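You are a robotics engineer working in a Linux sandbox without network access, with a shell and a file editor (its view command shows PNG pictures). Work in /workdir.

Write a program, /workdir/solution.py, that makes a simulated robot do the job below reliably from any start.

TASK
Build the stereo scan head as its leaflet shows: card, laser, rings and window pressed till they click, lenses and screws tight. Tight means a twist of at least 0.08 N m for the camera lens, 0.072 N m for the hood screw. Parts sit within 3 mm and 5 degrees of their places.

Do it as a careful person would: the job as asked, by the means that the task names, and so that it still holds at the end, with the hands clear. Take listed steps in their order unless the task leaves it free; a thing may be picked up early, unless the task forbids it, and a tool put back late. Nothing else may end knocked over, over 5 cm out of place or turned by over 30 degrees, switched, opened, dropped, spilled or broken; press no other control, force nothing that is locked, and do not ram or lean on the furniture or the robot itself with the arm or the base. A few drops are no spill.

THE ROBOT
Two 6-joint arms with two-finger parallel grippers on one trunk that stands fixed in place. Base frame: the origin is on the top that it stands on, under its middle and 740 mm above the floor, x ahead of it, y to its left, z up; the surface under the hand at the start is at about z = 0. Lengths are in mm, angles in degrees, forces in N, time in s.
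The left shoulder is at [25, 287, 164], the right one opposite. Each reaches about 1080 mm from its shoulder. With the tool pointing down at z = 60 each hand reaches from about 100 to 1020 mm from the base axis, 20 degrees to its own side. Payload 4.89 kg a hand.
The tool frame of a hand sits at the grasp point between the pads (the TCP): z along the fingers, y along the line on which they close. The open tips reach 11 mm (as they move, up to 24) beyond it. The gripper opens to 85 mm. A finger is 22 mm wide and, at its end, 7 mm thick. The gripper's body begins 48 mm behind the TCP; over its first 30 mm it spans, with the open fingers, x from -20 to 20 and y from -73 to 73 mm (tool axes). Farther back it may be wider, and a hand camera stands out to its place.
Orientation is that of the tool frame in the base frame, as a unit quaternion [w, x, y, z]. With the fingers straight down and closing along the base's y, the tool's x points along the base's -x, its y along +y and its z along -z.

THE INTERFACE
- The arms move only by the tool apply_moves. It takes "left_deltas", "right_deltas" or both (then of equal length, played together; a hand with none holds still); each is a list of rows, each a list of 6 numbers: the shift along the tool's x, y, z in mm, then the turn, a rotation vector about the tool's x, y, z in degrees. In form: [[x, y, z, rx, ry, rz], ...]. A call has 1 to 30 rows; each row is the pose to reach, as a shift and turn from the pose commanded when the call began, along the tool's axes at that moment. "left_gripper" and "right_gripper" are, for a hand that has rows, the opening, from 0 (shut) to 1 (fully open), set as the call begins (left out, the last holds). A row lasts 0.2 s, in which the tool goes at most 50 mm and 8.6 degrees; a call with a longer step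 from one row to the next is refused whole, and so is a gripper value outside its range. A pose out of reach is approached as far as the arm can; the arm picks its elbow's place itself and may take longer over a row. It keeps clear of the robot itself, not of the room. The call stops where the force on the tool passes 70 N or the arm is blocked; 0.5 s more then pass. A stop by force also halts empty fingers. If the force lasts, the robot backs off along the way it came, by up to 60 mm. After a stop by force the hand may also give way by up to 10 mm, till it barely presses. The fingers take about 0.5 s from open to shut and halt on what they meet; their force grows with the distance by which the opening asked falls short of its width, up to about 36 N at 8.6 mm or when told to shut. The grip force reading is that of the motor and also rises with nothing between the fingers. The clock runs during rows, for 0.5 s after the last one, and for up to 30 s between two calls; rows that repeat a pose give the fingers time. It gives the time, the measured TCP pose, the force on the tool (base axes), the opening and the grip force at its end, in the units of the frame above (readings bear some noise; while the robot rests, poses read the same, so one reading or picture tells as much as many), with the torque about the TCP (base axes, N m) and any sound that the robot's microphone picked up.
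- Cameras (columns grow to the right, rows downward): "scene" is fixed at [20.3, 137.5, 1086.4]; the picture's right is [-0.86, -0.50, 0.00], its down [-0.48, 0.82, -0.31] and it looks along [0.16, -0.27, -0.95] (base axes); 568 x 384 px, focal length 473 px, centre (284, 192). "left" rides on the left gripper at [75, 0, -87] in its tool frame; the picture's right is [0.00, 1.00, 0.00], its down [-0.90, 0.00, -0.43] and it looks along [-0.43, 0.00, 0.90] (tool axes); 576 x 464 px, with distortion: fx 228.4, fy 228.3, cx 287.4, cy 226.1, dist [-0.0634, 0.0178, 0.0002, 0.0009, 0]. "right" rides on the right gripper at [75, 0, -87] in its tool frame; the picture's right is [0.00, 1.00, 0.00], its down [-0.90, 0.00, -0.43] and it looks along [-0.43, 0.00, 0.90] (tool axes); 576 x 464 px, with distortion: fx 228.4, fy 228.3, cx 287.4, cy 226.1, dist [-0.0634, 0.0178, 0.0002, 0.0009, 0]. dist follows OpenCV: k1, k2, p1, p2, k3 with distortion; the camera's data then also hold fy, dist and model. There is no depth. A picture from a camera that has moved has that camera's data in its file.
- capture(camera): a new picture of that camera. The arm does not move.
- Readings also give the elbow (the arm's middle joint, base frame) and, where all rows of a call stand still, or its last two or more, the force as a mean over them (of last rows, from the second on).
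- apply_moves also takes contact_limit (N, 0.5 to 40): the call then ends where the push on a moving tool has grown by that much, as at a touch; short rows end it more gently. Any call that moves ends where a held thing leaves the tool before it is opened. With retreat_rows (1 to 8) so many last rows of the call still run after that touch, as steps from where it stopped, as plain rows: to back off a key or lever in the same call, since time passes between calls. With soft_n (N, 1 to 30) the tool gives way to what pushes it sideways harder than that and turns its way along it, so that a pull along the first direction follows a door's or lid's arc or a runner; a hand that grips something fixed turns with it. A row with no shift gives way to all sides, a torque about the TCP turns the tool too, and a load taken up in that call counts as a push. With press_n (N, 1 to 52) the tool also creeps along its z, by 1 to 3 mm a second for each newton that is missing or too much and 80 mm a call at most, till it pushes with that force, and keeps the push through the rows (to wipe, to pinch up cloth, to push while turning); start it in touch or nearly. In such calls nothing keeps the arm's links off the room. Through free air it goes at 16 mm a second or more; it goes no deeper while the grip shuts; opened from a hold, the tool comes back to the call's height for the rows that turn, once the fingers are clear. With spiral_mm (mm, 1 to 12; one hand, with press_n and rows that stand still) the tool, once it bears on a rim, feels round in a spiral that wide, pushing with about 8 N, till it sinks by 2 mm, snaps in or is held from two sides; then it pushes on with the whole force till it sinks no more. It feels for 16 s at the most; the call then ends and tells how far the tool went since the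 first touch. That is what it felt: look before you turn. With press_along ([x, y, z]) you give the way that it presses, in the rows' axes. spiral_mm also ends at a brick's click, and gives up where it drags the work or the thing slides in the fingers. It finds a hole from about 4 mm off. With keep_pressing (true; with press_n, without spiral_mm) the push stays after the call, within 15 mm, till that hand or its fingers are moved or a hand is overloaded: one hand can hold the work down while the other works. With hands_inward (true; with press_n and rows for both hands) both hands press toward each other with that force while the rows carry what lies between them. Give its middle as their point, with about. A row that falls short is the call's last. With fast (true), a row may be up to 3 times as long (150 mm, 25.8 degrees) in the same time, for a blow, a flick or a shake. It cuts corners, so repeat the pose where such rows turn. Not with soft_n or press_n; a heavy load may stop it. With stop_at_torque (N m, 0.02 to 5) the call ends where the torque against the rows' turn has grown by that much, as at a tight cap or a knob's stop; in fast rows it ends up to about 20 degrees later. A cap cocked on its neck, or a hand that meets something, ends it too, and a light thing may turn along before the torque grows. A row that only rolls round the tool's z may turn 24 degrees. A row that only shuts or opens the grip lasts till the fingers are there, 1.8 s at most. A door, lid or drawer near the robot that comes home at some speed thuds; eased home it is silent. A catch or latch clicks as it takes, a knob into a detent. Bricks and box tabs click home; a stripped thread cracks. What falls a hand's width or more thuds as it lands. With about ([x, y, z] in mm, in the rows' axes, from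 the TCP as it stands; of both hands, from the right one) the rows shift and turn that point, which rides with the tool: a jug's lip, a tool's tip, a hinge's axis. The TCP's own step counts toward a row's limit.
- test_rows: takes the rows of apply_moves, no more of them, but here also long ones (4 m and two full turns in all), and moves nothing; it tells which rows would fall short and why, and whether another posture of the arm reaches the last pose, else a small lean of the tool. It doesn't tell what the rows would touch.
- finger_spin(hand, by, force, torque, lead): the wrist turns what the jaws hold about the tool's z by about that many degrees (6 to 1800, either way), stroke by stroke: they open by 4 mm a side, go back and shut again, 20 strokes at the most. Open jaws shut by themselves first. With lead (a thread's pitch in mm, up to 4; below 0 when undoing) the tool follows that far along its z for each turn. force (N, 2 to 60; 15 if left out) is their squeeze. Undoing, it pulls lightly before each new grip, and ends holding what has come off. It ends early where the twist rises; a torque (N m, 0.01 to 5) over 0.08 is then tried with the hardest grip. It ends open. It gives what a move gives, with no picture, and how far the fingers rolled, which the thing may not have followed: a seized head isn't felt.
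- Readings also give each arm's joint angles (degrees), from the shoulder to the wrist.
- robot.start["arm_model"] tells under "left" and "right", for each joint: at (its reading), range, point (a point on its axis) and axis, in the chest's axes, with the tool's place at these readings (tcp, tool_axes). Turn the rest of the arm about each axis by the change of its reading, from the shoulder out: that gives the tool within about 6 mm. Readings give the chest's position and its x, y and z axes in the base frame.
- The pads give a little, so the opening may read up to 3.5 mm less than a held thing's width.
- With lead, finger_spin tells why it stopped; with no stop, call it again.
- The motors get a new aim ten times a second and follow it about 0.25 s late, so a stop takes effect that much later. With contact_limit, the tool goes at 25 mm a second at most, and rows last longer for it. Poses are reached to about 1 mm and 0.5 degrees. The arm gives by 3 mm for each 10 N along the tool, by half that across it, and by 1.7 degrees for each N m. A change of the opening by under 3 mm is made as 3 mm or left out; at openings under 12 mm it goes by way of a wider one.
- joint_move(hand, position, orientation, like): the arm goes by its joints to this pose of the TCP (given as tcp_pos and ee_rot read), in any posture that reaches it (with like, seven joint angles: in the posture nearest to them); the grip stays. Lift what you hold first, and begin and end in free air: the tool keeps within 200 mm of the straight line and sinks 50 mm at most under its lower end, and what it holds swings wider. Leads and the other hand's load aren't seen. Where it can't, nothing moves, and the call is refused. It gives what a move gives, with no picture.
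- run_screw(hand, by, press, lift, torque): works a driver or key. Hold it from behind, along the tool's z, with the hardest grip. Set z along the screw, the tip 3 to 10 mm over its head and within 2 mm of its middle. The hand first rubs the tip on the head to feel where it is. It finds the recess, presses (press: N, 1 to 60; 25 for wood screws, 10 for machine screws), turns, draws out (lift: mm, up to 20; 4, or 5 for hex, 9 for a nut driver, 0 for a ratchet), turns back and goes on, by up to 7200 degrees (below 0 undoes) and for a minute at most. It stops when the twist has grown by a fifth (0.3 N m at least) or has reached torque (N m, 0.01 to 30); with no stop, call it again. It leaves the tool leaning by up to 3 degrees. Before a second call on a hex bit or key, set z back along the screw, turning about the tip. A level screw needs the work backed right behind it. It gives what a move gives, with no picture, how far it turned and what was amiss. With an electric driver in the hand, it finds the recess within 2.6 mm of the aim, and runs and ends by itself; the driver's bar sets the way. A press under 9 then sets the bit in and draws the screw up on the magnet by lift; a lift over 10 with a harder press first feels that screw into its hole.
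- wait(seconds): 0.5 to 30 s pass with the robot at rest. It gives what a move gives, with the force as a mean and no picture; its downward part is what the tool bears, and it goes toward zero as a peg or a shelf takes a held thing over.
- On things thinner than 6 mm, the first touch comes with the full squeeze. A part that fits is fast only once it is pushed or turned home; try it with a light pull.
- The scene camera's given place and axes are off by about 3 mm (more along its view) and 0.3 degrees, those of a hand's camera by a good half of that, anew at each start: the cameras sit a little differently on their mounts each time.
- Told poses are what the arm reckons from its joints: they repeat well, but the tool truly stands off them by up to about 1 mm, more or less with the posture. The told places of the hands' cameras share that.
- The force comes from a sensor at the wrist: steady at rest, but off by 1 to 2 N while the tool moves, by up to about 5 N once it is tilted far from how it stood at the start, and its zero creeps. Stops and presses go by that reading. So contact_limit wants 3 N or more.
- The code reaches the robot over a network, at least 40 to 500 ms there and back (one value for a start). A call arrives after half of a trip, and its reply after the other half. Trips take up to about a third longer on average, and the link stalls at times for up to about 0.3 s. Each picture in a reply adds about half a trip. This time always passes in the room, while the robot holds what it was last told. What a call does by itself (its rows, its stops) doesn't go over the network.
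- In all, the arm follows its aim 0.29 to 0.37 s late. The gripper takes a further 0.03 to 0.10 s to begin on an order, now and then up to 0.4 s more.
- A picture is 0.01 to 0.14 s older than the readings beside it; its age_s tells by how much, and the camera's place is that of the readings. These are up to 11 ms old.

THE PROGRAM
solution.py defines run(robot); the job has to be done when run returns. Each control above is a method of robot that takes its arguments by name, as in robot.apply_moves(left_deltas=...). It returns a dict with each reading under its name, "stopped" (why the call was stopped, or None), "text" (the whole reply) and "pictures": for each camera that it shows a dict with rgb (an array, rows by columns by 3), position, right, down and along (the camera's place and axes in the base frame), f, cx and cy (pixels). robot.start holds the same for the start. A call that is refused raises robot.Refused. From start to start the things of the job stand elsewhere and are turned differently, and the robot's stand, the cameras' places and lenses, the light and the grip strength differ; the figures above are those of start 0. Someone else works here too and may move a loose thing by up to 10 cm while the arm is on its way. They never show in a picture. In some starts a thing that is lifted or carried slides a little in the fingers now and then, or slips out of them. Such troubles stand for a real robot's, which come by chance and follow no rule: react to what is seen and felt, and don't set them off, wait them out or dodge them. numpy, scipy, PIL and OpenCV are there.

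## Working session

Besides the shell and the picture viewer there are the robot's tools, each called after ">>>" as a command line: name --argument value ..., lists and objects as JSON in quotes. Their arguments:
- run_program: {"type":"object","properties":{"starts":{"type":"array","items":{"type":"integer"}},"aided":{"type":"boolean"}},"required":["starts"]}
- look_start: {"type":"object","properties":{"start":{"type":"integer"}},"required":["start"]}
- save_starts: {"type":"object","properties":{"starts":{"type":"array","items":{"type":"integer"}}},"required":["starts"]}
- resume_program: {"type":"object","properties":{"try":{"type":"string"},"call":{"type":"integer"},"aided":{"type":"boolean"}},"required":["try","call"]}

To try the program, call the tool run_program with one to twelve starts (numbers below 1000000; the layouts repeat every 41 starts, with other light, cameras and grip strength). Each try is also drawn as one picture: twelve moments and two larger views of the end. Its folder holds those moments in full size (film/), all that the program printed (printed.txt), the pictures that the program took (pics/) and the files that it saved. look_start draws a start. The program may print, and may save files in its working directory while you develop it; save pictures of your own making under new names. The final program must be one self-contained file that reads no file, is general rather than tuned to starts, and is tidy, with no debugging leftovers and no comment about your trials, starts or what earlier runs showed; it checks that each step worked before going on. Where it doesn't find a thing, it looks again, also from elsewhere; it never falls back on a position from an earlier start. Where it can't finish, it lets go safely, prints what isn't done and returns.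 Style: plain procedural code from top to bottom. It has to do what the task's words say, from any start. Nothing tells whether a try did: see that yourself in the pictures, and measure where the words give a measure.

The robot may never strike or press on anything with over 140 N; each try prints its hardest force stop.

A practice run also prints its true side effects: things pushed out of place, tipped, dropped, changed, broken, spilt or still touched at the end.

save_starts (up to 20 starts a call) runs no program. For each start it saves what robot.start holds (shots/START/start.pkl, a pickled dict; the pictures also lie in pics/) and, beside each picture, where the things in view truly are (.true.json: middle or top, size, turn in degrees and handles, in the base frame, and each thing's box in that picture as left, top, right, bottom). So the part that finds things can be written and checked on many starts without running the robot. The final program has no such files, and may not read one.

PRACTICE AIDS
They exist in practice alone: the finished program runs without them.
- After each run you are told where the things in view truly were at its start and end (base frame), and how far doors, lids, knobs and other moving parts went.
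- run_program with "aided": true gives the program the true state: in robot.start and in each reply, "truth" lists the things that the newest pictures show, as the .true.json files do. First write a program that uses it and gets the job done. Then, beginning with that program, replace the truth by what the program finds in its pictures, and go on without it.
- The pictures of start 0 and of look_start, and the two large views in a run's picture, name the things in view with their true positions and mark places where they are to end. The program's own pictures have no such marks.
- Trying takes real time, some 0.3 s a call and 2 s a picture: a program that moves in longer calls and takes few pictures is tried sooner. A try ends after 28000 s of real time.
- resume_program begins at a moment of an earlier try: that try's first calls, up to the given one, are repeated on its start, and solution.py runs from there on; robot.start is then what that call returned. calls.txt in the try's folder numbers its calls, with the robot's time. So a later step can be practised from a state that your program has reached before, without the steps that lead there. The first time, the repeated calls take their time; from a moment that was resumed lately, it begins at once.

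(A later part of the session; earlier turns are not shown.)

```bash
cd /workdir; cat src/h_grips.py src/i_handling.py
```

```text
# ---------------------------------------------------------------- choosing grips

# How a part is held for fitting: the height of the finger tips on it, its width between them, how far that
# lies off its middle, and the step between the headings of the hand that suit it.
GRIPS = {"chassis": (7, 50, 0, 180), "card": (17, 5.6, -2, 180), "sink": (16, 25, 0, 90), "laser": (20, 20, 0, 15),
         "module": (14, 28.6, 0, 90), "hood": (18, 58, 0, 180), "screw": (21, 9, 0, 15), "lens": (27, 27, 0, 15),
         "ring": (1.5, 52, 0, 15), "window": (3, 26, 0, 15)}
# How a lying part is held across its axis: where along it, its width there, and the tips' height over the bench.
SIDE_GRIPS = {"laser": (4, 20, 4), "lens": (10, 24.8, 5), "screw": (5, 4, 0), "sink": (8, 25, 4),
              "module": (8, 28.6, 4), "window": (7, 26, 4), "ring": (6, 52, 17)}
# How the card is held when it lies flat: where (x, z), the fingers' line (from its x), the width and the awkwardness.
CARD_GRIPS = {"chips down": [(28, 18.7, 90, 37.4, 0), (-28, 18.7, 90, 37.4, 0), *[(0, z, 0, 79.5, 2) for z in (10, 27)]],
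              "chips up": [(0, 11, 0, 25.8, 0), (0, 23.5, 90, 22, 8)]}
STANDING = ("sink", "module", "ring", "window")     # the parts that usually stand upright on the bench
STAND_OFF = 50.0


def height_of(kind):
    return max(solid["middle"][2] + solid["half"][2] for solid in MODELS[kind]["solids"])


def top_grip(kind, yaw, along=0.0):
    """The tool's pose, in the part's frame, that holds it for fitting."""
    tip, width, offset, _ = GRIPS[kind]
    return shift(along, offset, tip + tip_reach(width)) @ turn(z=yaw) @ turn(y=180)


def pinch(point, yaw, width, lean, bite):
    """A leaning tool pose whose lowest finger corners are bite below the point that they pinch."""
    slope, side = np.tan(np.radians(abs(lean))) + 1e-6, np.sign(lean)
    offset = (min(bite / slope, 22 * np.hypot(1, slope) - bite * slope) - bite * slope) / 2
    corner = fingers_down(point - bite * UP, yaw) @ shift(x=-side * offset) @ turn(y=lean)
    return corner @ shift(side * 11, 0, -tip_reach(width))


def holds_on(kind, pose):
    """Where the fingers can pinch a thing that lies on the bench: point, heading, width, bite, and how awkward that is."""
    tip, width, offset, step = GRIPS[kind]
    length = height_of(kind)
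    turns = [heading(pose[:3, 0]) + yaw for yaw in range(0, 360, step)]
    if pose[2, 2] > 0.9:
        bite = min(8.0, (length - tip) / 2)
        return [(carry(pose, (along, offset, tip + bite)), yaw, width, bite, abs(along) / 10)
                for along in ((0, -35, 35) if kind in ("hood", "chassis") else (0,)) for yaw in turns]
    if kind == "card":
        face, depth, bite = ("chips down", 0.0, 3.8) if pose[2, 1] > 0 else ("chips up", -3.8, 2.0)
        return [(carry(pose, (x, depth, z)), yaw + line + 90, width, bite, awkward)
                for x, z, line, width, awkward in CARD_GRIPS[face] for yaw in turns]
    along, width, tip = SIDE_GRIPS[kind]
    if pose[2, 2] < -0.9:
        return [(carry(pose, (0, 0, min(length / 2, 10))), yaw, width, 4.0, 0) for yaw in turns]
    point, middle, yaw = carry(pose, (0, 0, along)), carry(pose, (0, 0, length / 2)), heading(pose[:3, 2])
    return [hold for flip in (0, 180) for hold in ((point, yaw + flip, width, point[2] - tip, flip / 60),
                                                   (middle, yaw + flip + 90, length, middle[2] - min(tip, 2), 16))]


def bench_grips(thing):
    """The ways to take hold of a thing as it lies: the tool's pose, the width, and how awkward that is."""
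    level = settled(thing["kind"], thing["pose"])
    holds, tilt = holds_on(thing["kind"], level), thing["pose"] @ inverse(level)
    slanting = itertools.product((-20, 20, -40, 40), holds[::3 if len(holds) > 12 else 1])
    best = 40 * (level[2, 2] < -0.9)     # the hands cannot meet head on, so what is upside down is taken aslant
    grips = [(pinch(point, yaw, width, lean, bite), width, awkward + (abs(lean) != best) * 3 + abs(abs(lean) - best) / 6)
             for lean, (point, yaw, width, bite, awkward) in [*[(0, hold) for hold in holds], *slanting]]
    if thing["kind"] == "screw" and abs(level[2, 2]) < 0.9:
        head, yaw = carry(level, (0, 0, 24)), heading(level[:3, 2])
        grips[:0] = [(pinch(head, yaw + flip, 9, lean, head[2]), 9, 0) for flip, lean in ((0, 45), (180, -45))]
    return [(tilt @ pose, width, awkward + 8 * abs((tilt @ pose)[2, 1])) for pose, width, awkward in grips
            if lowest_tip(tilt @ pose, width) > -1.5]


def lowest_tip(pose, width):
    """The height of the lowest corner of the finger tips."""
    return (pose @ shift(z=tip_reach(width)))[2, 3] - abs(pose[2, 0]) * 11 - abs(pose[2, 1]) * (width / 2 + 7)


def comfort(hand, pose):
    """From 0 at a joint's limit to 1 where all joints are well inside their ranges."""
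    posture = solve_arm(hand, pose)
    return ramp(np.minimum(posture - JOINT_LOW, JOINT_HIGH - posture).min(), 0, 20)


def overview(pose):
    """From -1 to 1: how much of the head the camera of a tool in this pose has before it."""
    return np.clip((head_pose()[:2, 3] - pose[:2, 3]) @ pose[:2, 0] / 60, -1, 1)


def fitting_poses(hand, kind, seat, grasp):
    """Merits and tool poses, the best first, in which the hand can set a part, held like this, into its seat."""
    options = []
    if grasp[2, 2] > (-0.7 if kind == "screw" else -0.9):
        return options
    lowest = 14 if kind == "screw" else 1.5     # a screw drops the rest of the way
    for yaw in range(0, 360, MODELS[kind].get("period", 360) or 15):
        pose = head_pose() @ seat @ turn(z=yaw) @ inverse(grasp)
        free = room(hand, [shift(z=rise) @ pose for rise in (lowest, 25, STAND_OFF + 30)], GRIPS[kind][1] + 6)
        if free > 0.3:
            options.append((min(free, 8) + 3 * comfort(hand, shift(z=lowest) @ pose) + 2 * overview(pose), pose))
    return sorted(options, key=lambda option: -option[0])


def turning_room(hand, kind, seat):
    """How far the hand can roll either way round a threaded part in its seat, and its pose midway."""
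    rolls, free = np.arange(-160, 161, 5), True
    started = [thing for thing in things if thing["state"] == "started"]
    for rise in (STAND_OFF + 30, 25, 1.5):
        postures = [solve_arm(hand, shift(z=rise) @ head_pose() @ seat @ top_grip(kind, yaw)) for yaw in (0, 180)]
        postures = np.array([np.r_[posture[:5], roll] for posture in postures if posture is not None for roll in rolls])
        if not len(postures):
            return 0, None
        free &= clearance(hand, postures[:len(rolls)], GRIPS[kind][1] + 11, None, started, None) > 0.3
    halves = np.minimum(5 * ndimage.distance_transform_edt(np.r_[0, free, 0])[1:-1] - 5, 35 if kind == "screw" else 90)
    poses = shift(z=-rise) @ place_arm(hand, postures[:len(rolls)])[0]
    return max(zip(halves, poses), key=lambda option: option[0] + 3 * overview(option[1]))


def can_fit(hand, kind, seat):
    return any(fitting_poses(hand, kind, seat, inverse(top_grip(kind, yaw))) for yaw in (0, 90, 180, 270)
               if yaw % GRIPS[kind][3] == 0 and yaw < max(MODELS[kind].get("period", 360), 1))


def grasp_of(thing, pose):
    """The thing's pose in the frame of a tool that takes it at pose; a round thing counts as squarely held."""
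    grasp = inverse(pose) @ thing["pose"]
    if MODELS[thing["kind"]].get("period") == 0 and grasp[2, 2] < -0.9:
        grasp = grasp @ turn(z=heading(grasp[1, :3]) - 90)
    return grasp


def misses_with(hand, grasp):
    """How often this hand has failed with about this grasp, either way round."""
    changes = [tried @ inverse(grasp) for side, tried in bench["misses"] if side == hand]
    return sum(np.abs(np.diag(change)).min() > 0.98 and np.linalg.norm(change[:3, 3]) < 10 for change in changes)


def ways_to_take(thing, seat=None):
    """The free grips on a thing, the best first. Those that lead to its seat sooner count for more."""
    kind, ways, fits = thing["kind"], [], {}
    tilt, rise = off_rest(thing)
    able = {hand: seat is not None and tilt < 5 and can_fit(hand, kind, seat) for hand in HANDS}
    for hand, (pose, width, awkward) in itertools.product(HANDS, bench_grips(thing)):
        if solve_arm(hand, pose) is None or awkward > 5 and any(way["direct"] for way in ways):
            continue
        grasp = grasp_of(thing, pose)
        path = [pose @ shift(z=-back) for back in (3.5 * (rise > 1), 12, 25, STAND_OFF)]
        for margin in (16, 8):
            free = room(hand, path, min(width + margin, 85), skip=[thing])
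            if free > 1.5:
                break
        if free <= 1.5:
            continue
        merit = min(free, 8) + margin / 2 - awkward + 3 * comfort(hand, pose) - 14 * misses_with(hand, grasp)
        merit -= np.abs(solve_arm(hand, pose) - joints(hand)).max() / 90
        key = (hand, *np.round(grasp[:3].ravel(), 1) + 0.0)
        if able[hand] and (grasp[2, 2] < -0.99 or awkward == 0) and key not in fits:
            fits[key] = fitting_poses(hand, kind, seat, grasp)
        passable = able[OTHER[hand]] and thing["pose"][2, 2] < 0.9 and awkward < 4
        merit += 30 + fits[key][0][0] if fits.get(key) else 15 * passable
        ways.append({"merit": merit, "hand": hand, "pose": pose, "width": width, "opening": min(width + margin, 85),
                     "direct": bool(fits.get(key)), "ready": bool(fits.get(key)) or passable})
    return sorted(ways, key=lambda way: -way["merit"])


def rough_ways(thing):
    """Slanting, off-centre grips that get a thing out of a tight spot, the best first."""
    dice, level, ways = np.random.default_rng(0), settled(thing["kind"], thing["pose"]), []
    holds, tilt = holds_on(thing["kind"], level), thing["pose"] @ inverse(level)
    swivel = 0 if thing["kind"] in ("chassis", "hood", "card") else 35
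    for hand in HANDS * 400:
        point, yaw, width, bite, _ = holds[dice.integers(len(holds))]
        skew, lean, aside = dice.uniform(-1, 1, 3) * (swivel, 45, 8)
        pose = tilt @ pinch(carry(shift(*point) @ turn(z=yaw + skew), (aside, 0, 0)), yaw + skew, width, lean, bite)
        wide = min(width / np.cos(np.radians(skew)) + 22 * np.tan(np.radians(abs(skew))) + 8, 85)
        if lowest_tip(pose, width) > -3 and room(hand, [pose @ shift(z=-STAND_OFF)], wide) > 3:
            free = room(hand, [pose @ shift(z=-back) for back in (0, 12, 25)], wide, skip=[thing])
            swung = tilt @ shift(*point) @ turn(z=skew) @ shift(*-point) @ level
            merit = 2 * min(free, 5) - abs(skew) / 12 - abs(lean) / 15 - abs(aside) / 3
            merit -= 14 * misses_with(hand, grasp_of(thing, pose))
            if free > -4:
                ways.append({"merit": merit, "hand": hand, "pose": pose, "width": width, "opening": wide, "swung": swung})
    return sorted(ways, key=lambda way: -way["merit"])


def free_spots(near):
    """Points on the middle of the bench, those with most room round them and nearest to a point first."""
    spots = np.mgrid[160:501:20, -400:141:20, 0:1].reshape(3, -1).T.astype(float)
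    free = clutter_distance(spots + 8 * UP)
    for pose, solids in screens_of(standing()):
        for solid in solids:
            free = np.minimum(free, distance_to(solid, carry(inverse(pose), spots + 8 * UP)))
    merit = np.minimum(free, 60) - np.linalg.norm(spots[:, :2] - near[:2], axis=1) / 12
    return spots[np.argsort(-merit)]


def meeting(giver, seat):
    """Poses in which the giver shows its load and the other hand takes it for fitting, or None."""
    thing, taker = held[giver], OTHER[giver]
    kind, side, best = thing["kind"], 1 if taker == "left" else -1, (-np.inf, None)
    width, mine = GRIPS[kind][1] + 14, gripper_balls(thing["width"] + 12)
    grips = []
    for yaw in range(0, 360, max(GRIPS[kind][3], 90)):
        grip = shift(z=7 * (kind == "card")) @ top_grip(kind, yaw + heading(thing["grasp"][1, :3]) * (GRIPS[kind][3] < 90))
        theirs = gripper_balls(width)
        apart = gaps(carry(thing["grasp"] @ grip, theirs[:, :3]), theirs[:, 3], mine[:, :3], mine[:, 3])
        crossed = abs((thing["grasp"] @ grip)[1, 1]) < 0.5      # crossed fingers would skew a screw
        if apart > 1.5 and crossed != (kind == "screw") and fitting_poses(taker, kind, seat, inverse(grip)):
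            grips.append(grip)
    for spot, height in itertools.product(free_spots(MIDDLE + (0, 80, 0))[:40:8], (100, 140, 190)):
        for swing, rise, spin, grip in itertools.product((0, -30, 30, -60, 60), (45, 20, 0), range(0, 360, 45), grips):
            part = shift(*spot + height * UP) @ turn(z=side * 90 + swing) @ turn(y=90 - rise) @ turn(z=spin)
            shown, taking = part @ inverse(thing["grasp"]), part @ grip
            shown_back, taking_back = shown @ shift(z=-STAND_OFF), taking @ shift(z=-STAND_OFF)
            postures = [*map(solve_arm, (giver, taker) * 2, (shown, taking, shown_back, taking_back))]
            if any(posture is None for posture in postures):
                continue
            merit = 10 * min(comfort(giver, shown), comfort(taker, taking)) - 6 * max(shown[2, 2], taking[2, 2])
            merit -= (np.abs(postures[0] - joints(giver)).max() + abs(postures[1][5])) / 90
            merit += 4 * side * (shown[1, 2] - taking[1, 2])        # each wrist stays on its own side
            if merit > best[0] and room(giver, [shown, shown_back], thing["width"] + 12, thing) > 18:
                arms = [arm_balls(hand, posture, 40) for hand, posture in zip((giver, taker), postures)]
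                apart = min(gaps(one[0][:, :one[2]], one[1][:one[2]], two[0][0], two[1])[0] for one, two in (arms, arms[::-1]))
                if apart > 30 and room(taker, [taking, taking_back], width) > 18:
                    best = (merit, (shown, grip))
        if best[1]:
            break
    return best[1]


# ---------------------------------------------------------------- taking things and putting them down

def look_closely(thing, shot):
    """Correct a loose thing's pose from a close picture. Tells whether it is there."""
    kind, pose = thing["kind"], thing["pose"]
    model, others = MODELS[kind], standing(thing)
    middle, guesses, trust = carry(pose, middle_of(model)), [pose], 0.12
    if "holder" in thing:
        found = cards_in_holder([shot]) if look_closely(thing["holder"], shot) else [{"score": 0}]
        trust = 0.02
    elif off_rest(thing).max() > 1:
        found = [judge(model, pose, [shot], screens_of(others), tipping=0.2, amid=True)]
    else:
        if kind in ("chassis", "hood", "holder"):
            guesses = [pose @ shift(x=along) @ turn(z=flip) for along in (0, -5, 5) for flip in (0, 180)]
        elif abs(pose[2, 2]) < 0.9:
            guesses.append(shift(*middle) @ turn(z=180) @ shift(*-middle) @ pose)
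        found = [judge(model, guess, [shot], screens_of(others), amid="stray" in thing) for guess in guesses]
        if kind not in ("chassis", "hood", "holder"):
            zone = (middle[0] - 45, middle[0] + 45, middle[1] - 45, middle[1] + 45)
            rest = min(model["rests"], key=lambda rest: np.linalg.norm(rest[2, :3] - pose[2, :3]))
            found += sightings(kind, [shot], zone, [rest], others)
            trust = 0.08 if "stray" in thing or kind == "screw" else 0.02
    best = max(found, key=lambda sighting: sighting["score"] + trust * (sighting is found[0]))
    note("close", kind, np.array([sighting["score"] for sighting in found]), best.get("alike"), untwist(inverse(pose) @ best.get("pose", pose)))
    if best["score"] < model.get("sure", 0.6) - 0.1:
        return False
    thing["pose"] = right_way_up(kind, best["pose"], [shot]) if abs(pose[2, 2]) > 0.9 else best["pose"]
    return True


def shut_on(robot, hand, width, leeway=2.0):
    """Close the fingers. Tells whether they met something of that width."""
    set_grip(robot, hand, 0)
    if opening(hand) > width + 2:
        play(robot, hand, [aim[hand]] * 2)
    return max(width - 1.5 - leeway, 2) < opening(hand) < width + leeway


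def release(robot, hand, margin):
    """Open the fingers by a margin. Returns the thing they held, with its last pose."""
    thing = held[hand]
    thing.update(pose=pose_of(thing), state="loose")
    held[hand] = None
    set_grip(robot, hand, opening(hand) + margin)
    return thing


def approach(robot, thing, seat):
    """Bring a hand over a thing and look at it. Returns the way to take it, or None if it isn't there."""
    for attempt in range(4):
        ways = ways_to_take(thing, seat) or rough_ways(thing)
        if not ways:
            raise Trouble(f"there is no room to take the {thing['kind']}")
        way = ways[0]
        if attempt:
            near = [other for other in ways if other["hand"] == hand and other["merit"] > way["merit"] - 6 * attempt ** 3
                    and np.abs(untwist(inverse(hover) @ other["pose"]) - (0, 0, STAND_OFF, 0, 0, 0)).max() < 9]
            if near:
                return near[0]
        hand, hover = way["hand"], way["pose"] @ shift(z=-STAND_OFF)
        note("way", thing["kind"], hand, way["merit"], way.get("direct", "rough"), way["opening"], angle_between(hover[:3, 2], -UP))
        set_grip(robot, hand, way["opening"])
        try:
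            travel(robot, hand, hover)
        except Trouble:
            bench["misses"].append((hand, grasp_of(thing, way["pose"])))
            raise
        if not look_closely(thing, snap(robot, hand)):
            return None
    raise Trouble(f"the {thing['kind']} does not keep still")


def pinch_up(robot, hand, way):
    """Shut the fingers on a thing; where they ride up on a thin one, open and shut them again."""
    level = tool(hand)[2, 3]
    for _ in range(3):
        if not shut_on(robot, hand, way["width"], 6 if "swung" in way else 2):
            return False
        note("rose", tool(hand)[2, 3] - level)
        if way["width"] > 10 or tool(hand)[2, 3] < level + 0.55:
            return True
        set_grip(robot, hand, way["width"] + 7)
        glide(robot, hand, shift(z=level - aim[hand][2, 3]) @ aim[hand], 20)
    return False


def take(robot, thing, way):
    """Lower the hand over a thing, grip it and lift it. After a rough grip it has to be put down and taken afresh."""
    hand, pose, (tilt, rise) = way["hand"], way["pose"], off_rest(thing)
    flat = thing["kind"] in ("screw", "card") and abs(thing["pose"][2, 2]) < 0.5 and tilt < 5     # the tips feel for the ground
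    rough = "swung" in way or tilt >= 5 or rise > 1 and not flat
    if abs(opening(hand) - way["opening"]) > 3:
        set_grip(robot, hand, way["opening"])
    glide(robot, hand, pose @ shift(z=-STAND_OFF + 8))
    glide(robot, hand, pose @ shift(z=-8), 40, contact_limit=5)
    if np.linalg.norm(tool(hand)[:3, 3] - pose[:3, 3]) < 10:
        over = shift(z=3) @ pose
        play(robot, hand, [*straight(aim[hand], over, 20), over,
                           *straight(over, shift(z=-4 if flat else -0.3) @ pose, 7)], contact_limit=3)
    short = tool(hand)[2, 3] - pose[2, 3]
    note("short", short, untwist(inverse(pose) @ tool(hand)))
    if short > 2.5 or not pinch_up(robot, hand, way):
        set_grip(robot, hand, way["opening"])
        glide(robot, hand, pose @ shift(z=-STAND_OFF), 60)
        bench["misses"].append((hand, grasp_of(thing, pose)))
        raise Trouble(f"the {hand} hand missed the {thing['kind']}")
    reached = shift(z=-short * flat) @ tool(hand)
    thing.update(pose=way.get("swung", thing["pose"]), misfit=rough or thing.get("misfit"))
    thing.update(grasp=grasp_of(thing, pose @ shift(*(inverse(pose) @ reached)[:3, 3] * (1, 0, 1))),
                 ground=settled(thing["kind"], pose @ grasp_of(thing, pose)), state="held", width=opening(hand))
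    for key in ("holder", "stray"):
        thing.pop(key, None)
    held[hand] = thing
    glide(robot, hand, shift(z=4) @ pose @ shift(z=-STAND_OFF), 60)


def fetch(robot, thing, seat=None):
    """Pick a loose thing up, or else find out where it has gone."""
    if not thing.get("astray") and not thing.get("glimpsed"):
        way = approach(robot, thing, seat)
        if way is not None:
            return take(robot, thing, way)
        bench["mirages"].append((thing["kind"], core_of(thing).mean(0)))
    seek(robot, thing)


def lay_down(robot, hand, pose):
    """Set the thing in this hand down on the bench, at pose."""
    thing = held[hand]
    goal = pose @ inverse(thing["grasp"])
    travel(robot, hand, shift(z=STAND_OFF + 5) @ goal)
    glide(robot, hand, shift(z=14) @ goal, 60, contact_limit=5)
    glide(robot, hand, shift(z=-2) @ goal, 12, contact_limit=3)
    release(robot, hand, 14)
    thing.update(pose=pose, misfit=False)
    bench["upset"].add(thing["kind"])
    glide(robot, hand, aim[hand] @ shift(z=-STAND_OFF), 60)


def places_for(hand, swings):
    """Free poses on the bench for the thing in this hand, lying as it last did; the nearest first."""
    thing = held[hand]
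    middle = carry(thing["ground"], middle_of(MODELS[thing["kind"]])) * (1, 1, 0)
    for spot, swing in itertools.product(free_spots(middle)[:160], swings):
        pose = shift(*spot) @ turn(z=swing) @ shift(*-middle) @ thing["ground"]
        goal = pose @ inverse(thing["grasp"])
        if room(hand, [goal, goal @ shift(z=-STAND_OFF), shift(z=STAND_OFF) @ goal], thing["width"] + 14) > 4:
            balls = balls_of(MODELS[thing["kind"]])
            points = carry(pose, balls[:, :3])
            free = [distance_to(solid, carry(inverse(place), points)) for place, solids in screens_of(standing()) for solid in solids]
            if (np.min([clutter_distance(points), *free], 0) - balls[:, 3]).min() > 10:
                yield pose


def put_aside(robot, hand, suits=lambda pose: True):
    """Put the thing in this hand down, if possible in a pose that suits."""
    places = places_for(hand, (0, -30, 30, -60, 60, -90, 90, 180))
    first = next(places, None)
    if first is None:
        raise Trouble(f"there is no free place for the {held[hand]['kind']}")
    lay_down(robot, hand, next(filter(suits, itertools.chain([first], itertools.islice(places, 120))), first))


def hand_over(robot, giver, shown, grip):
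    """Pass the thing to the other hand, which takes it by its top. One that had toppled is then stood up for a look."""
    thing, taker = held[giver], OTHER[giver]
    width = GRIPS[thing["kind"]][1]
    set_grip(robot, taker, width + 14)
    thing["misfit"] = True
    waiting = {giver: shown, taker: shown @ thing["grasp"] @ grip @ shift(z=-STAND_OFF)}
    for first in (giver, taker):
        travel(robot, first, waiting[first])
        if go_to(robot, OTHER[first], solve_arm(OTHER[first], waiting[OTHER[first]])):
            break
    else:
        raise Trouble("the hands find no way to meet")
    pose = pose_of(thing) @ grip
    glide(robot, taker, pose @ shift(z=-22), 80)
    glide(robot, taker, pose, 25, contact_limit=5)
    note("handover", untwist(inverse(pose) @ tool(taker)))
    if np.linalg.norm(tool(taker)[:3, 3] - pose[:3, 3]) > 2.5 or not shut_on(robot, taker, width):
        set_grip(robot, taker, width + 14)
        glide(robot, taker, pose @ shift(z=-STAND_OFF), 80)
        raise Trouble(f"the {taker} hand missed the {thing['kind']}")
    lag = (inverse(tool(taker)) @ pose_of(thing) @ grip)[:3, 3] * (1, 0, 1)
    release(robot, giver, 12)
    held[taker] = thing
    thing.update(state="held", width=opening(taker), ground=shift(*pose[:2, 3]), misfit=thing["kind"] in STANDING,
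                 grasp=shift(*lag) @ grasp_of(dict(thing, pose=inverse(grip)), shift()))
    glide(robot, giver, aim[giver] @ shift(z=-STAND_OFF), 60)
```

```bash
cd /workdir; cat src/j_fitting.py src/k_job.py; cat dev/build; cat dev/ed.py
```

```text
# ---------------------------------------------------------------- fitting a part

# How far above its seat a part enters the head, and how far above it stops if it lands on the rim of its hole.
ENTRIES = {"card": (8, 8), "sink": (8, 8), "laser": (8, 8), "module": (8, 8), "hood": (42, 8), "screw": (22, 22),
           "lens": (18, 12), "ring": (30, 6), "window": (6, 6)}
CLICKING = ("card", "laser", "ring", "window")
TWIST = {"screw": {"torque": 0.08, "force": 60}, "lens": {"torque": 0.12}}     # with a reserve over what is asked
SCREW_PITCH = 0.7


def clicked(since):
    return any(word in line for line in heard[since:] for word in ("snap", "click"))


def press(robot, hand, force):
    """Push along the tool with this force, then ease off again. Returns how far down that took the tool."""
    before = tool(hand)[2, 3]
    play(robot, hand, [aim[hand]] * (10 if force > 12 else 5), press_n=force)
    aim[hand] = tool(hand)
    sunk = before - tool(hand)[2, 3]
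    play(robot, hand, [aim[hand]] * (6 if force > 12 else 3), press_n=1.5)
    aim[hand] = tool(hand)
    return sunk


def line_up(robot, hand, goals, rise, asides=(0,)):
    """Bring the hand over the first of the poses that goals() gives, and look at the head.

    Returns that pose as the picture has corrected it, or None if there is none.
    """
    goal = None
    for _ in range(4):
        poses = goals()
        near = [pose for pose in poses if goal is not None and np.abs(untwist(inverse(goal) @ pose)).max() < 6]
        if near or not poses:
            return near[0] if near else None
        goal = poses[0]
        hovers = [shift(z=rise) @ goal @ shift(y=aside) for aside in asides]
        travel(robot, hand, max(hovers, key=lambda hover: min(room(hand, [hover], opening(hand), held[hand]), 12)))
        see_head(robot, snap(robot, hand))
    raise Trouble("the head does not keep still")


def next_spot(tries, rim):
    """Where the hole most likely is (x, y in the tool's axes), after these tries: spot, landing, height."""
    spots = np.mgrid[-4:4.1:0.2, -3:3.1:0.2].reshape(2, -1).T
    odds = (1 + ((spots / (2.0, 1.5)) ** 2).sum(1)) ** -4.0
    for spot, landing, short in tries:
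        aimed_at, hit = (np.exp(-(np.linalg.norm(spots - point, axis=1) / 0.6) ** 3) for point in (spot, landing))
        odds *= (1 - 0.3 * aimed_at) * (1 + 9 * hit if short < rim - 2.5 else 1 - 0.9 * hit)
    return spots[odds.argmax()]


def feel_way_in(robot, hand, goal, kind):
    """Lower the part; where it lands on a rim, lift it and try beside that spot. Tells whether it went in."""
    rim, tries = ENTRIES[kind][1] - 0.5, []
    lag = (tool(hand)[:3, 3] - aim[hand][:3, 3]) * (1, 1, 0)
    for count in range(20):
        spot = next_spot(tries, rim)
        target = shift(*-lag) @ goal @ shift(*spot) @ turn(z=(0, 0.4, -0.4)[count % 3] * (count > 5))
        raised = shift(z=(ENTRIES[kind][1] + 2) * (count > 0)) @ aim[hand]
        beside = shift(z=raised[2, 3] - target[2, 3]) @ target
        play(robot, hand, [*straight(aim[hand], raised, 30), beside, beside,
                           *straight(beside, shift(z=-3) @ target, 11)], contact_limit=3.5)
        lag += 0.4 * (tool(hand)[:3, 3] - target[:3, 3] - lag) * (1, 1, 0)
        landing, short = (inverse(goal) @ tool(hand))[:2, 3], tool(hand)[2, 3] - goal[2, 3]
        note("touch", short)
        rim = max(rim, short)
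        if short > 1.5 and kind not in TWIST:
            short -= press(robot, hand, 10)
        note("probe", spot, landing, short)
        if short < {"screw": 16.5, "lens": 11}.get(kind, rim - 2):
            return True
        tries.append((spot, landing, short))
    return False


def insert(robot, hand, goal):
    """Take the part down into its seat, and press it home if it has to click."""
    thing, since = held[hand], len(heard)
    kind = thing["kind"]
    depth, rim = ENTRIES[kind]
    above = shift(z=depth + 16) @ goal
    if np.linalg.norm(tool(hand)[:3, 3] - above[:3, 3]) > 40:
        travel(robot, hand, shift(z=14) @ above)
    glide(robot, hand, above, 80, contact_limit=6)
    glide(robot, hand, shift(z=rim + 3) @ goal, 15, contact_limit=4)
    entered = feel_way_in(robot, hand, goal, kind)
    for force in (24, 32) if entered and kind in CLICKING else ():
        if not clicked(since):
            press(robot, hand, force)
            note("pressed", force, clicked(since), tool(hand)[2, 3] - goal[2, 3])
    if not clicked(since) and (kind in CLICKING or not entered):
        glide(robot, hand, shift(z=depth + 30) @ aim[hand], 30)
        thing["misfit"] = True
        raise Trouble(f"the {kind} does not go in")


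def feel_top(robot, hand, pose, top, width=0.0):
    """Set the finger tips down under pose. Returns by how much what they touch is higher than top."""
    level = frame((pose[0, 3], pose[1, 3], top + tip_reach(width)), pose[:3, :3])
    if aim[hand][2, 3] < level[2, 3] + 8:
        glide(robot, hand, shift(z=level[2, 3] + 12 - aim[hand][2, 3]) @ aim[hand], 40)
    glide(robot, hand, shift(z=16) @ level, 80)
    set_grip(robot, hand, width)
    glide(robot, hand, shift(z=-7) @ level, 9, contact_limit=3)
    note("top", tool(hand)[2, 3] - level[2, 3])
    return tool(hand)[2, 3] - level[2, 3]


def fit_part(robot, hand, seat):
    """Set the part in this hand into its seat and check that it sits there; a threaded one is only started."""
    thing = held[hand]
    kind = thing["kind"]
    goal = line_up(robot, hand, lambda: [pose for _, pose in fitting_poses(hand, kind, seat, thing["grasp"])],
                   ENTRIES[kind][0] + (38 if seat[2, 3] < DECK and kind != "hood" else 28),
                   (115, -115, 80, -80, 0) if kind == "hood" else (0,))
    if goal is None:
        return
    insert(robot, hand, goal)
    release(robot, hand, 7)
    glide(robot, hand, shift(z=8) @ aim[hand], 40)
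    excess = 0.0
    if kind not in (*TWIST, "ring"):
        top = carry(head_pose() @ seat, (-8, 0, HOOD_TOP) if kind == "hood" else (0, 0, height_of(kind)))
        excess = feel_top(robot, hand, frame(top, goal[:3, :3]), top[2])
    if excess > 1.5:
        excess -= press(robot, hand, 20)
    glide(robot, hand, shift(z=STAND_OFF) @ aim[hand])
    note("fitted", kind, excess)
    thing["pose"] = shift(z=max(excess, 0)) @ head_pose() @ seat
    if abs(excess) > 2.5:
        thing["misfit"] = True
        raise Trouble(f"the {kind} does not sit as it should")
    if kind in TWIST:
        thing.update(state="started", hand=hand, rounds=0)
    else:
        add_to_head(thing, seat)
        see_head(robot, snap(robot, hand))


# ---------------------------------------------------------------- screwing a part in with the fingers

def roll(robot, hand, pose, angle, pause=1, **options):
    """After a pause of so many rows, roll the tool about its z to this angle from pose."""
    start = untwist(inverse(pose) @ aim[hand])[5]
    angles = [start] * pause + list(np.linspace(start, angle, int(abs(angle - start) / 23.5) + 2)[1:])
    play(robot, hand, [pose @ turn(z=angle) for angle in angles], **options)


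def stroke(robot, hand, pose, kind, start, by):
    """From this roll angle, turn the part on by so many degrees. Tells whether that met the twist asked."""
    roll(robot, hand, pose, start)
    stop = take_in(robot.finger_spin(hand=hand, by=float(by), lead=0.01, **TWIST[kind]))["stopped"] or ""
    aim[hand] = pose @ turn(z=untwist(inverse(pose) @ tool(hand))[5])
    if np.linalg.norm(tool(hand)[:3, 3] - pose[:3, 3]) > 0.9:
        play(robot, hand, [aim[hand]])
    note("spin", stop, untwist(inverse(pose) @ tool(hand))) if stop else 0
    return "rose to the torque" in stop or any(float(twist) > 0.088 for twist in re.findall(r"([\d.]+) N m", stop))


def turn_screw(robot, hand, over, half, thing):
    """Spin a screw home with quick strokes, in which the pads slip at last, and try its twist.

    Returns whether it held the twist, and how far its head still stands off the hood.
    """
    top, roof = carry(thing["pose"], (0, 0, height_of("screw")))[2], head_pose()[2, 3] + ROOF
    excess, tight = feel_top(robot, hand, over, top), False
    if not -2.8 < excess < 7.5:
        return False, excess
    level = feel_top(robot, hand, over, roof, 16)
    pose = frame((*over[:2, 3], tool(hand)[2, 3] + 0.5), over[:3, :3])
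    for _ in range(int((max(excess - level + 0.2, 0) / SCREW_PITCH * 360 + 480) / (2 * half))):
        roll(robot, hand, pose, -half, 2, **{hand + "_gripper": 0.2})
        roll(robot, hand, pose, half, 2, **{hand + "_gripper": 0.0})
    set_grip(robot, hand, 16)
    for _ in range(5):
        tight = tight or stroke(robot, hand, pose, "screw", -half, 2 * half)
    return tight, feel_top(robot, hand, over, top) - level


def turn_lens(robot, hand, over, half, thing):
    """Turn a lens in till two strokes in a row meet the twist. Returns whether they did, and how high it stands."""
    glide(robot, hand, shift(z=22) @ over, 80)
    glide(robot, hand, over, 25, contact_limit=4)
    pose, firm = aim[hand] if tool(hand)[2, 3] > over[2, 3] + 3 else over, 0
    for _ in range(int(1500 / (2 * half)) + 3):
        firm = firm + 1 if stroke(robot, hand, pose, "lens", *((-20, 40) if firm else (-half, 2 * half))) else 0
        if firm == 2 or "hold nothing" in now["text"]:
            break
    return firm == 2, feel_top(robot, hand, over, carry(thing["pose"], (0, 0, height_of("lens")))[2])


def tighten(robot, thing, seat):
    """Screw a started part in, and check that it is tight and has gone right down."""
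    kind = thing["kind"]
    hand = max(HANDS, key=lambda hand: min(turning_room(hand, kind, seat)[0], 30) + 8 * (hand == thing["hand"]))
    if turning_room(hand, kind, seat)[0] < 10:
        raise Trouble(f"there is no room to turn the {kind}")
    set_grip(robot, hand, GRIPS[kind][1] + 9)
    over = line_up(robot, hand, lambda: [turning_room(hand, kind, seat)[1]], STAND_OFF)
    thing.update(pose=head_pose() @ seat, rounds=thing["rounds"] + 1)
    tight, excess = (turn_screw if kind == "screw" else turn_lens)(robot, hand, over, turning_room(hand, kind, seat)[0], thing)
    glide(robot, hand, shift(z=STAND_OFF) @ aim[hand])
    note("tightened", kind, tight, excess)
    if excess < -2.8:
        thing.update(state="loose", astray=True)
    elif excess > 2.2 and thing["rounds"] > 1:
        thing.update(state="loose", misfit=True, pose=shift(z=excess) @ thing["pose"])
    seated = -2.8 <= excess < (0.5 if kind == "screw" else 1.8)
    if not seated or not tight and thing["rounds"] < 3:
        raise Trouble(f"the {kind} is not tight")
    if not tight:
        print(f"the {kind} is turned as tight as the fingers can, but its twist could not be read")
    add_to_head(thing, seat)
    see_head(robot, snap(robot, hand))


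# ---------------------------------------------------------------- the job

# The leaflet's steps after the chassis: each part and its seat, in the chassis's frame.
STEPS = [("card", shift(0, SLOT_Y, LEDGE)), ("sink", shift(*SINK_AT, LEDGE)), ("laser", shift(*LASER_AT, LEDGE)),
         *[("module", shift(side * CAMERA_X, 0, LEDGE)) for side in (1, -1)], ("hood", shift(z=LEDGE)),
         *[("screw", shift(side * SCREW_X, 0, ROOF - 22)) for side in (1, -1)],
         *[("lens", shift(side * CAMERA_X, 0, 37.5)) for side in (1, -1)],
         *[("ring", shift(side * CAMERA_X, 0, ROOF)) for side in (1, -1)], ("window", shift(*LASER_AT, ROOF))]


def loose(kind):
    return [thing for thing in things if thing["kind"] == kind and thing["state"] == "loose"]


def within_reach(pose):
    """Whether each step could be done by some hand, were the chassis at this pose."""
    kept = things[:]
    things[:] = [thing for thing in standing() if thing["kind"] != "chassis"]
    things.append({"kind": "chassis", "state": "fitted", "rank": 0, "pose": pose})
    for rank, (kind, seat) in enumerate(STEPS, 1):
        things[:] = [thing for thing in things if thing["kind"] != kind or thing["state"] != "loose"]
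        able = any(can_fit(hand, kind, seat) for hand in HANDS)
        able = able and (kind not in TWIST or max(turning_room(hand, kind, seat)[0] for hand in HANDS) >= 25)
        things.append({"kind": kind, "state": "fitted", "rank": rank, "pose": pose @ seat})
        if not able:
            break
    things[:] = kept
    return able


def set_up_chassis(robot):
    """Do the next thing that leaves the chassis standing where the head can be built on it."""
    hand = next((hand for hand in HANDS if held[hand] is not None), None)
    if hand is not None:
        held[hand]["moved"] = True
        put_aside(robot, hand, within_reach)
    elif not loose("chassis"):
        take_stock(robot)
    else:
        chassis = loose("chassis")[0]
        doubtful = chassis.get("astray") or chassis.get("glimpsed")
        if doubtful or not look_closely(chassis, look_round(robot, chassis["pose"][:3, 3], 1)[0]):
            seek(robot, chassis)
        elif off_rest(chassis).max() < 1 and (chassis.get("moved") or within_reach(chassis["pose"]) or not ways_to_take(chassis)):
            add_to_head(chassis, shift())
        else:
            fetch(robot, chassis)


def advance(robot, kind, seat):
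    """Do the next thing that brings a part of this kind into its seat."""
    hand = next((hand for hand in HANDS if held[hand] is not None), None)
    thing = held.get(hand) or next((thing for thing in things if thing["state"] == "started"), None)
    if thing is None and not loose(kind):
        bench["upset"].add(kind)
        take_stock(robot)
    elif thing is None:
        merits = [max([way["merit"] for way in ways_to_take(thing, seat)], default=-99)
                  + 199 * any(map(thing.get, ("misfit", "astray", "glimpsed"))) for thing in loose(kind)]
        fetch(robot, loose(kind)[int(np.argmax(merits))], seat)
    elif hand is None:
        tighten(robot, thing, seat)
    elif not thing.get("misfit") and fitting_poses(hand, kind, seat, thing["grasp"]):
        fit_part(robot, hand, seat)
    elif not thing.get("misfit") and (poses := meeting(hand, seat)):
        hand_over(robot, hand, *poses)
    else:
        if not thing.get("misfit"):
            bench["misses"].append((hand, thing["grasp"]))
        put_aside(robot, hand, lambda pose: any(
            way["ready"] for way in ways_to_take(dict(thing, pose=pose, state="loose"), seat)))


def do_step(robot, kind, seat):
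    """Work at one step till it is done, recovering from what goes wrong on the way. Tells whether it is."""
    done, troubles, bench["misses"] = len(fitted()), 0, []
    for _ in range(36):
        try:
            if troubles >= 3 and not any(held.values()):
                troubles = 0
                take_stock(robot)
            elif kind == "chassis":
                set_up_chassis(robot)
            else:
                advance(robot, kind, seat)
        except (Trouble, robot.Refused) as trouble:
            troubles += 1
            print(f"{trouble}; trying again")
            note("TROUBLE", trouble)
        if len(fitted()) > done:
            return True
    return False


def start_up(robot):
    """Raise both hands, and count the far side of the bench as taken till it has been seen."""
    take_in(robot.start)
    bench["fixtures"] = [(np.eye(4), [block(400, 2000, 0, 265, x=720)])]
    for hand in HANDS:
        aim[hand] = tool(hand)
        glide(robot, hand, shift(z=max(345 - aim[hand][2, 3], 1)) @ aim[hand])


def clear_hands(robot):
    """Put down whatever is still held and take both hands out of the way."""
    for hand in HANDS:
        try:
            if held[hand] is not None:
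                put_aside(robot, hand)
            park(robot, hand)
        except (Trouble, robot.Refused) as trouble:
            print(trouble)


def run(robot):
    start_up(robot)
    steps = [("chassis", shift()), *STEPS]
    while steps and do_step(robot, *steps[0]):
        print(f"{steps.pop(0)[0]}: done")
    clear_hands(robot)
    print("not done: " + ", ".join(kind for kind, _ in steps) if steps else "The scan head is built.")
#!/usr/bin/env python3
"""build the self-contained file from src/ -> path given (default /workdir/final.py)"""
import glob,re,sys
head=open('/workdir/dev/header.txt').read()
text=''.join(open(f).read() for f in sorted(glob.glob('/workdir/src/*.py')) if 'a0_' not in f)
text=''.join(l for l in text.splitlines(True) if not re.match(r'\s*note\(',l))
out=sys.argv[1] if len(sys.argv)>1 else '/workdir/final.py'
open(out,'w').write(head+text); compile(head+text,out,'exec')
print(out,len((head+text).splitlines()),'lines; long:',sum(len(l)>130 for l in text.splitlines()))
import sys
def ed(name,*pairs):
    p='/workdir/src/'+name; s=open(p).read()
    for a,b in zip(pairs[::2],pairs[1::2]):
        assert s.count(a)==1,(name,s.count(a),a); s=s.replace(a,b)
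    open(p,'w').write(s)
def defn(name,fn,text):
    """replace (or delete) a top-level function"""
    import re
    p='/workdir/src/'+name; s=open(p).read()
    m=re.search(r'^def '+fn+r'\(.*?(?=^\S|\Z)',s,re.S|re.M)
    m=re.search(r'^def '+fn+r'\(.*\n(?:(?:[ \t].*)?\n)*',s,re.M); assert m,fn
    tail=s[m.end():]
    open(p,'w').write(s[:m.start()]+(text.strip('\n')+'\n'+('\n\n' if tail else '') if text.strip() else '')+tail)
```

```bash
cd /workdir; for s in 0 2 4 6 10 1 5 7 9 13; do echo "--- $s: $(grep -E 'RESULT' runs/038_start$s/log.txt | sed 's/  > RESULT //' | tr '\n' ',')"; done; dev/sm 038_start1 'head |touch|rose|probe|TRUE held' 130 | head -90
```

```text
--- 0: card True,sink True,laser True,module True,module True,
--- 2: card True,sink True,laser True,module True,module True,
--- 4: card True,sink False,laser True,module True,
--- 6: card True,sink True,laser True,module True,module True,
--- 10: card True,sink False,laser True,module True,module True,
--- 1: card True,module False,hood True,window False,ring False,
--- 5: card False,module False,
--- 7: card True,module True,hood True,window True,ring True,
--- 9: card True,module True,hood True,window False,
--- 13: card True,module True,hood True,window True,ring True,
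===== 0 chassis 2
 > calibrated left chassis 0.98 [ 0.5 -0.53 -5.09 -0.06 0.4 -0.07]
 > calibrated right chassis 0.95 [-1.3 1.93 -3.98 0.02 -0.21 0.06]
 > close chassis [0.97 0.71 0.97 0.71 0.97 0.71] 0.81 [ 1.09 0.85 0. 0. 0. -0.6 ]
 > way chassis left 18.0 False 66 0.0
 > close chassis [0.79 0.66 0.79 0.66 0.8 0.66] 0.25 [-1.15 -1.18 0. 0. 0. 0.58]
 > short 0.14 [-0.07 -0.3 -0.14 -0.11 0.12 -0.27]
 > close chassis [0.86 0.77 0.86 0.77 0.86 0.78] 0.4 [-0.38 0.43 0. 0. 0. 0.04]
===== 1 card 96
 > way card left 56.77 True 21.6 0.0
 > close holder [0.85 0.82 0.85 0.81 0.85 0.82] 0.86 [-1.71 -1.67 0. 0. 0. 0.54]
 > close card [0.43 0.83 0. 0.15] 0.98 [1.48 1.67 0. 0. 0. 0.54]
 > short -0.73 [-0.08 -0.48 0.73 0.2 -0.11 -0.19]
 > INJECT card [ 336.54 -250.77 143.4 ] 0
 > TROUBLE the card slipped out of the left hand
 TRUE card [408.0, -243.0, 3.0] t 90 e[0 0 0] t90
 TRUE card [408.0, -243.0, 3.0] t 90 e[0 0 0] t90
 > way card left 5.97 False 85 20.0
 > close card [0.74 0.34 0.69 0.14] 0.92 [-0.28 0. -0.28 -0. 0.34 0. ]
 > short -3.39 [1.31 0.19 3.13 0.03 0.11 0.02]
 > way card right 33.17 False 53.4 0.0
 > close card [0.77 0.44 0.77 0.12 0.09 0.07] 0.72 [ 0.36 0. 1.02 0. -0.21 -0. ]
 > short -3.61 [ 0.01 -0.34 3.61 -0.04 -0.16 -0.13]
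 > handover [-0.4 0.38 0.19 -0.31 -0.1 -0.14]
 > pressed 24 True -0.8
 > top -1.12
 > fitted card -1.12
 > RESULT card True
===== 2 module 178
 > way module right 56.9 True 44.6 0.0
 > close module [0.83 0.83] 0.79 [-1.04 -0.13 0. 0. 0. -1.42]
 > short -0.55 [-0.57 0.27 0.55 -0.04 0.23 0.16]
 > INJECT module [ 86.3 191.27 85.25] 68
 > TROUBLE the module slipped out of the right hand
 TRUE module [105.0, 110.0, 18.0] t 0 e[-54 145 -4] t90
 TRUE module [45.0, 257.0, 15.0] t 90 e[ 6 -2 -1] t90
 TRUE module [45.0, 257.0, 15.0] t 90 e[ 3 -2 3] t180
 > way module right 18.48 False 44.6 40.0
 > close module [0.82 0.81] 0.79 [ 0.19 1.81 0. 0. 0. -1.75]
 > short -0.54 [-0.01 0.23 0.7 -0.31 -0.03 -0.11]
 > way module left 31.82 False 44.6 40.0
 > close module [0.73 0.74] 0.7 [ 0.32 0.48 0. 0. -0. 0.05]
 > short -0.44 [-0.53 0.43 0.14 -0.17 -0.05 -0.11]
 > handover [ -0.02 -1.06 -19. -0.22 -0.04 0.09]
 > TROUBLE the right hand missed the module
 > way module left 33.91 False 44.6 40.0
 > close module [0.8 0.8] 0.74 [ 1.17 -1.2 0. 0. 0. -0.29]
 > short -0.44 [-0.17 -0.31 0.43 0.21 0.19 0.07]
 > handover [ 0.2 0.11 -16.86 0.05 0.19 -0.06]
 > TROUBLE the right hand missed the module
 TRUE module [105.0, 110.0, 18.0] t 0 e[0 0 0] t0 e[51 33 -4] t90
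 TRUE module [154.0, 143.0, 15.0] t 90 e[-49 -33 3] t0 e[ 2 0 -1] t90
 > TROUBLE the left hand finds no free way
 > TROUBLE the left hand finds no free way
 > TROUBLE the left hand finds no free way
 > TROUBLE the left hand finds no free way
 > TROUBLE the left hand finds no free way
 > TROUBLE the left hand finds no free way
 > RESULT module False
===== 2 hood 327
 > way hood left 59.17 True 74 0.0
 > TROUBLE the left hand finds no free way
 > way hood right 57.11 True 74 0.0
 > close hood [0.94 0.41 0.72 0.43 0.78 0.41] 0.99 [ 0.38 -1.02 0. 0. 0. -0.41]
 > short -0.77 [ 0.38 -0.35 0.77 -0.08 -0.08 0.12]
 > INJECT hood [359.97 -63.5 91.45] 0
 > TROUBLE the hood slipped out of the right hand
 TRUE hood [361.0, -63.0, 25.0] t 0 e[0 0 0] t0
 TRUE hood [361.0, -63.0, 25.0] t 0 e[0 0 0] t0
 > way hood right 58.56 True 74 0.0
 > close hood [0.95 0.4 0.72 0.4 0.78 0.42] 0.97 [ 0.28 -0.19 0. 0. 0. -0.13]
 > short -0.87 [-0.14 0.32 0.87 -0.08 -0.08 -0.18]
 > top -0.72
 > fitted hood -0.72
 > RESULT hood True
===== 3 window 379
 > way window left 56.57 True 42 0.0
 > TROUBLE the left hand finds no free way
 > way window left 42.57 True 42 0.0
 > TROUBLE the left hand finds no free way
 > way window left 28.57 True 42 0.0
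 > TROUBLE the left hand finds no free way
 > TROUBLE the left hand finds no free way
 > way window left 14.57 True 42 0.0
 > TROUBLE the left hand finds no free way
 > way window left 0.57 True 42 0.0
 > TROUBLE the left hand finds no free way
 > TROUBLE the left hand finds no free way
 > way window left -13.43 True 42 0.0
 > TROUBLE the left hand finds no free way
```

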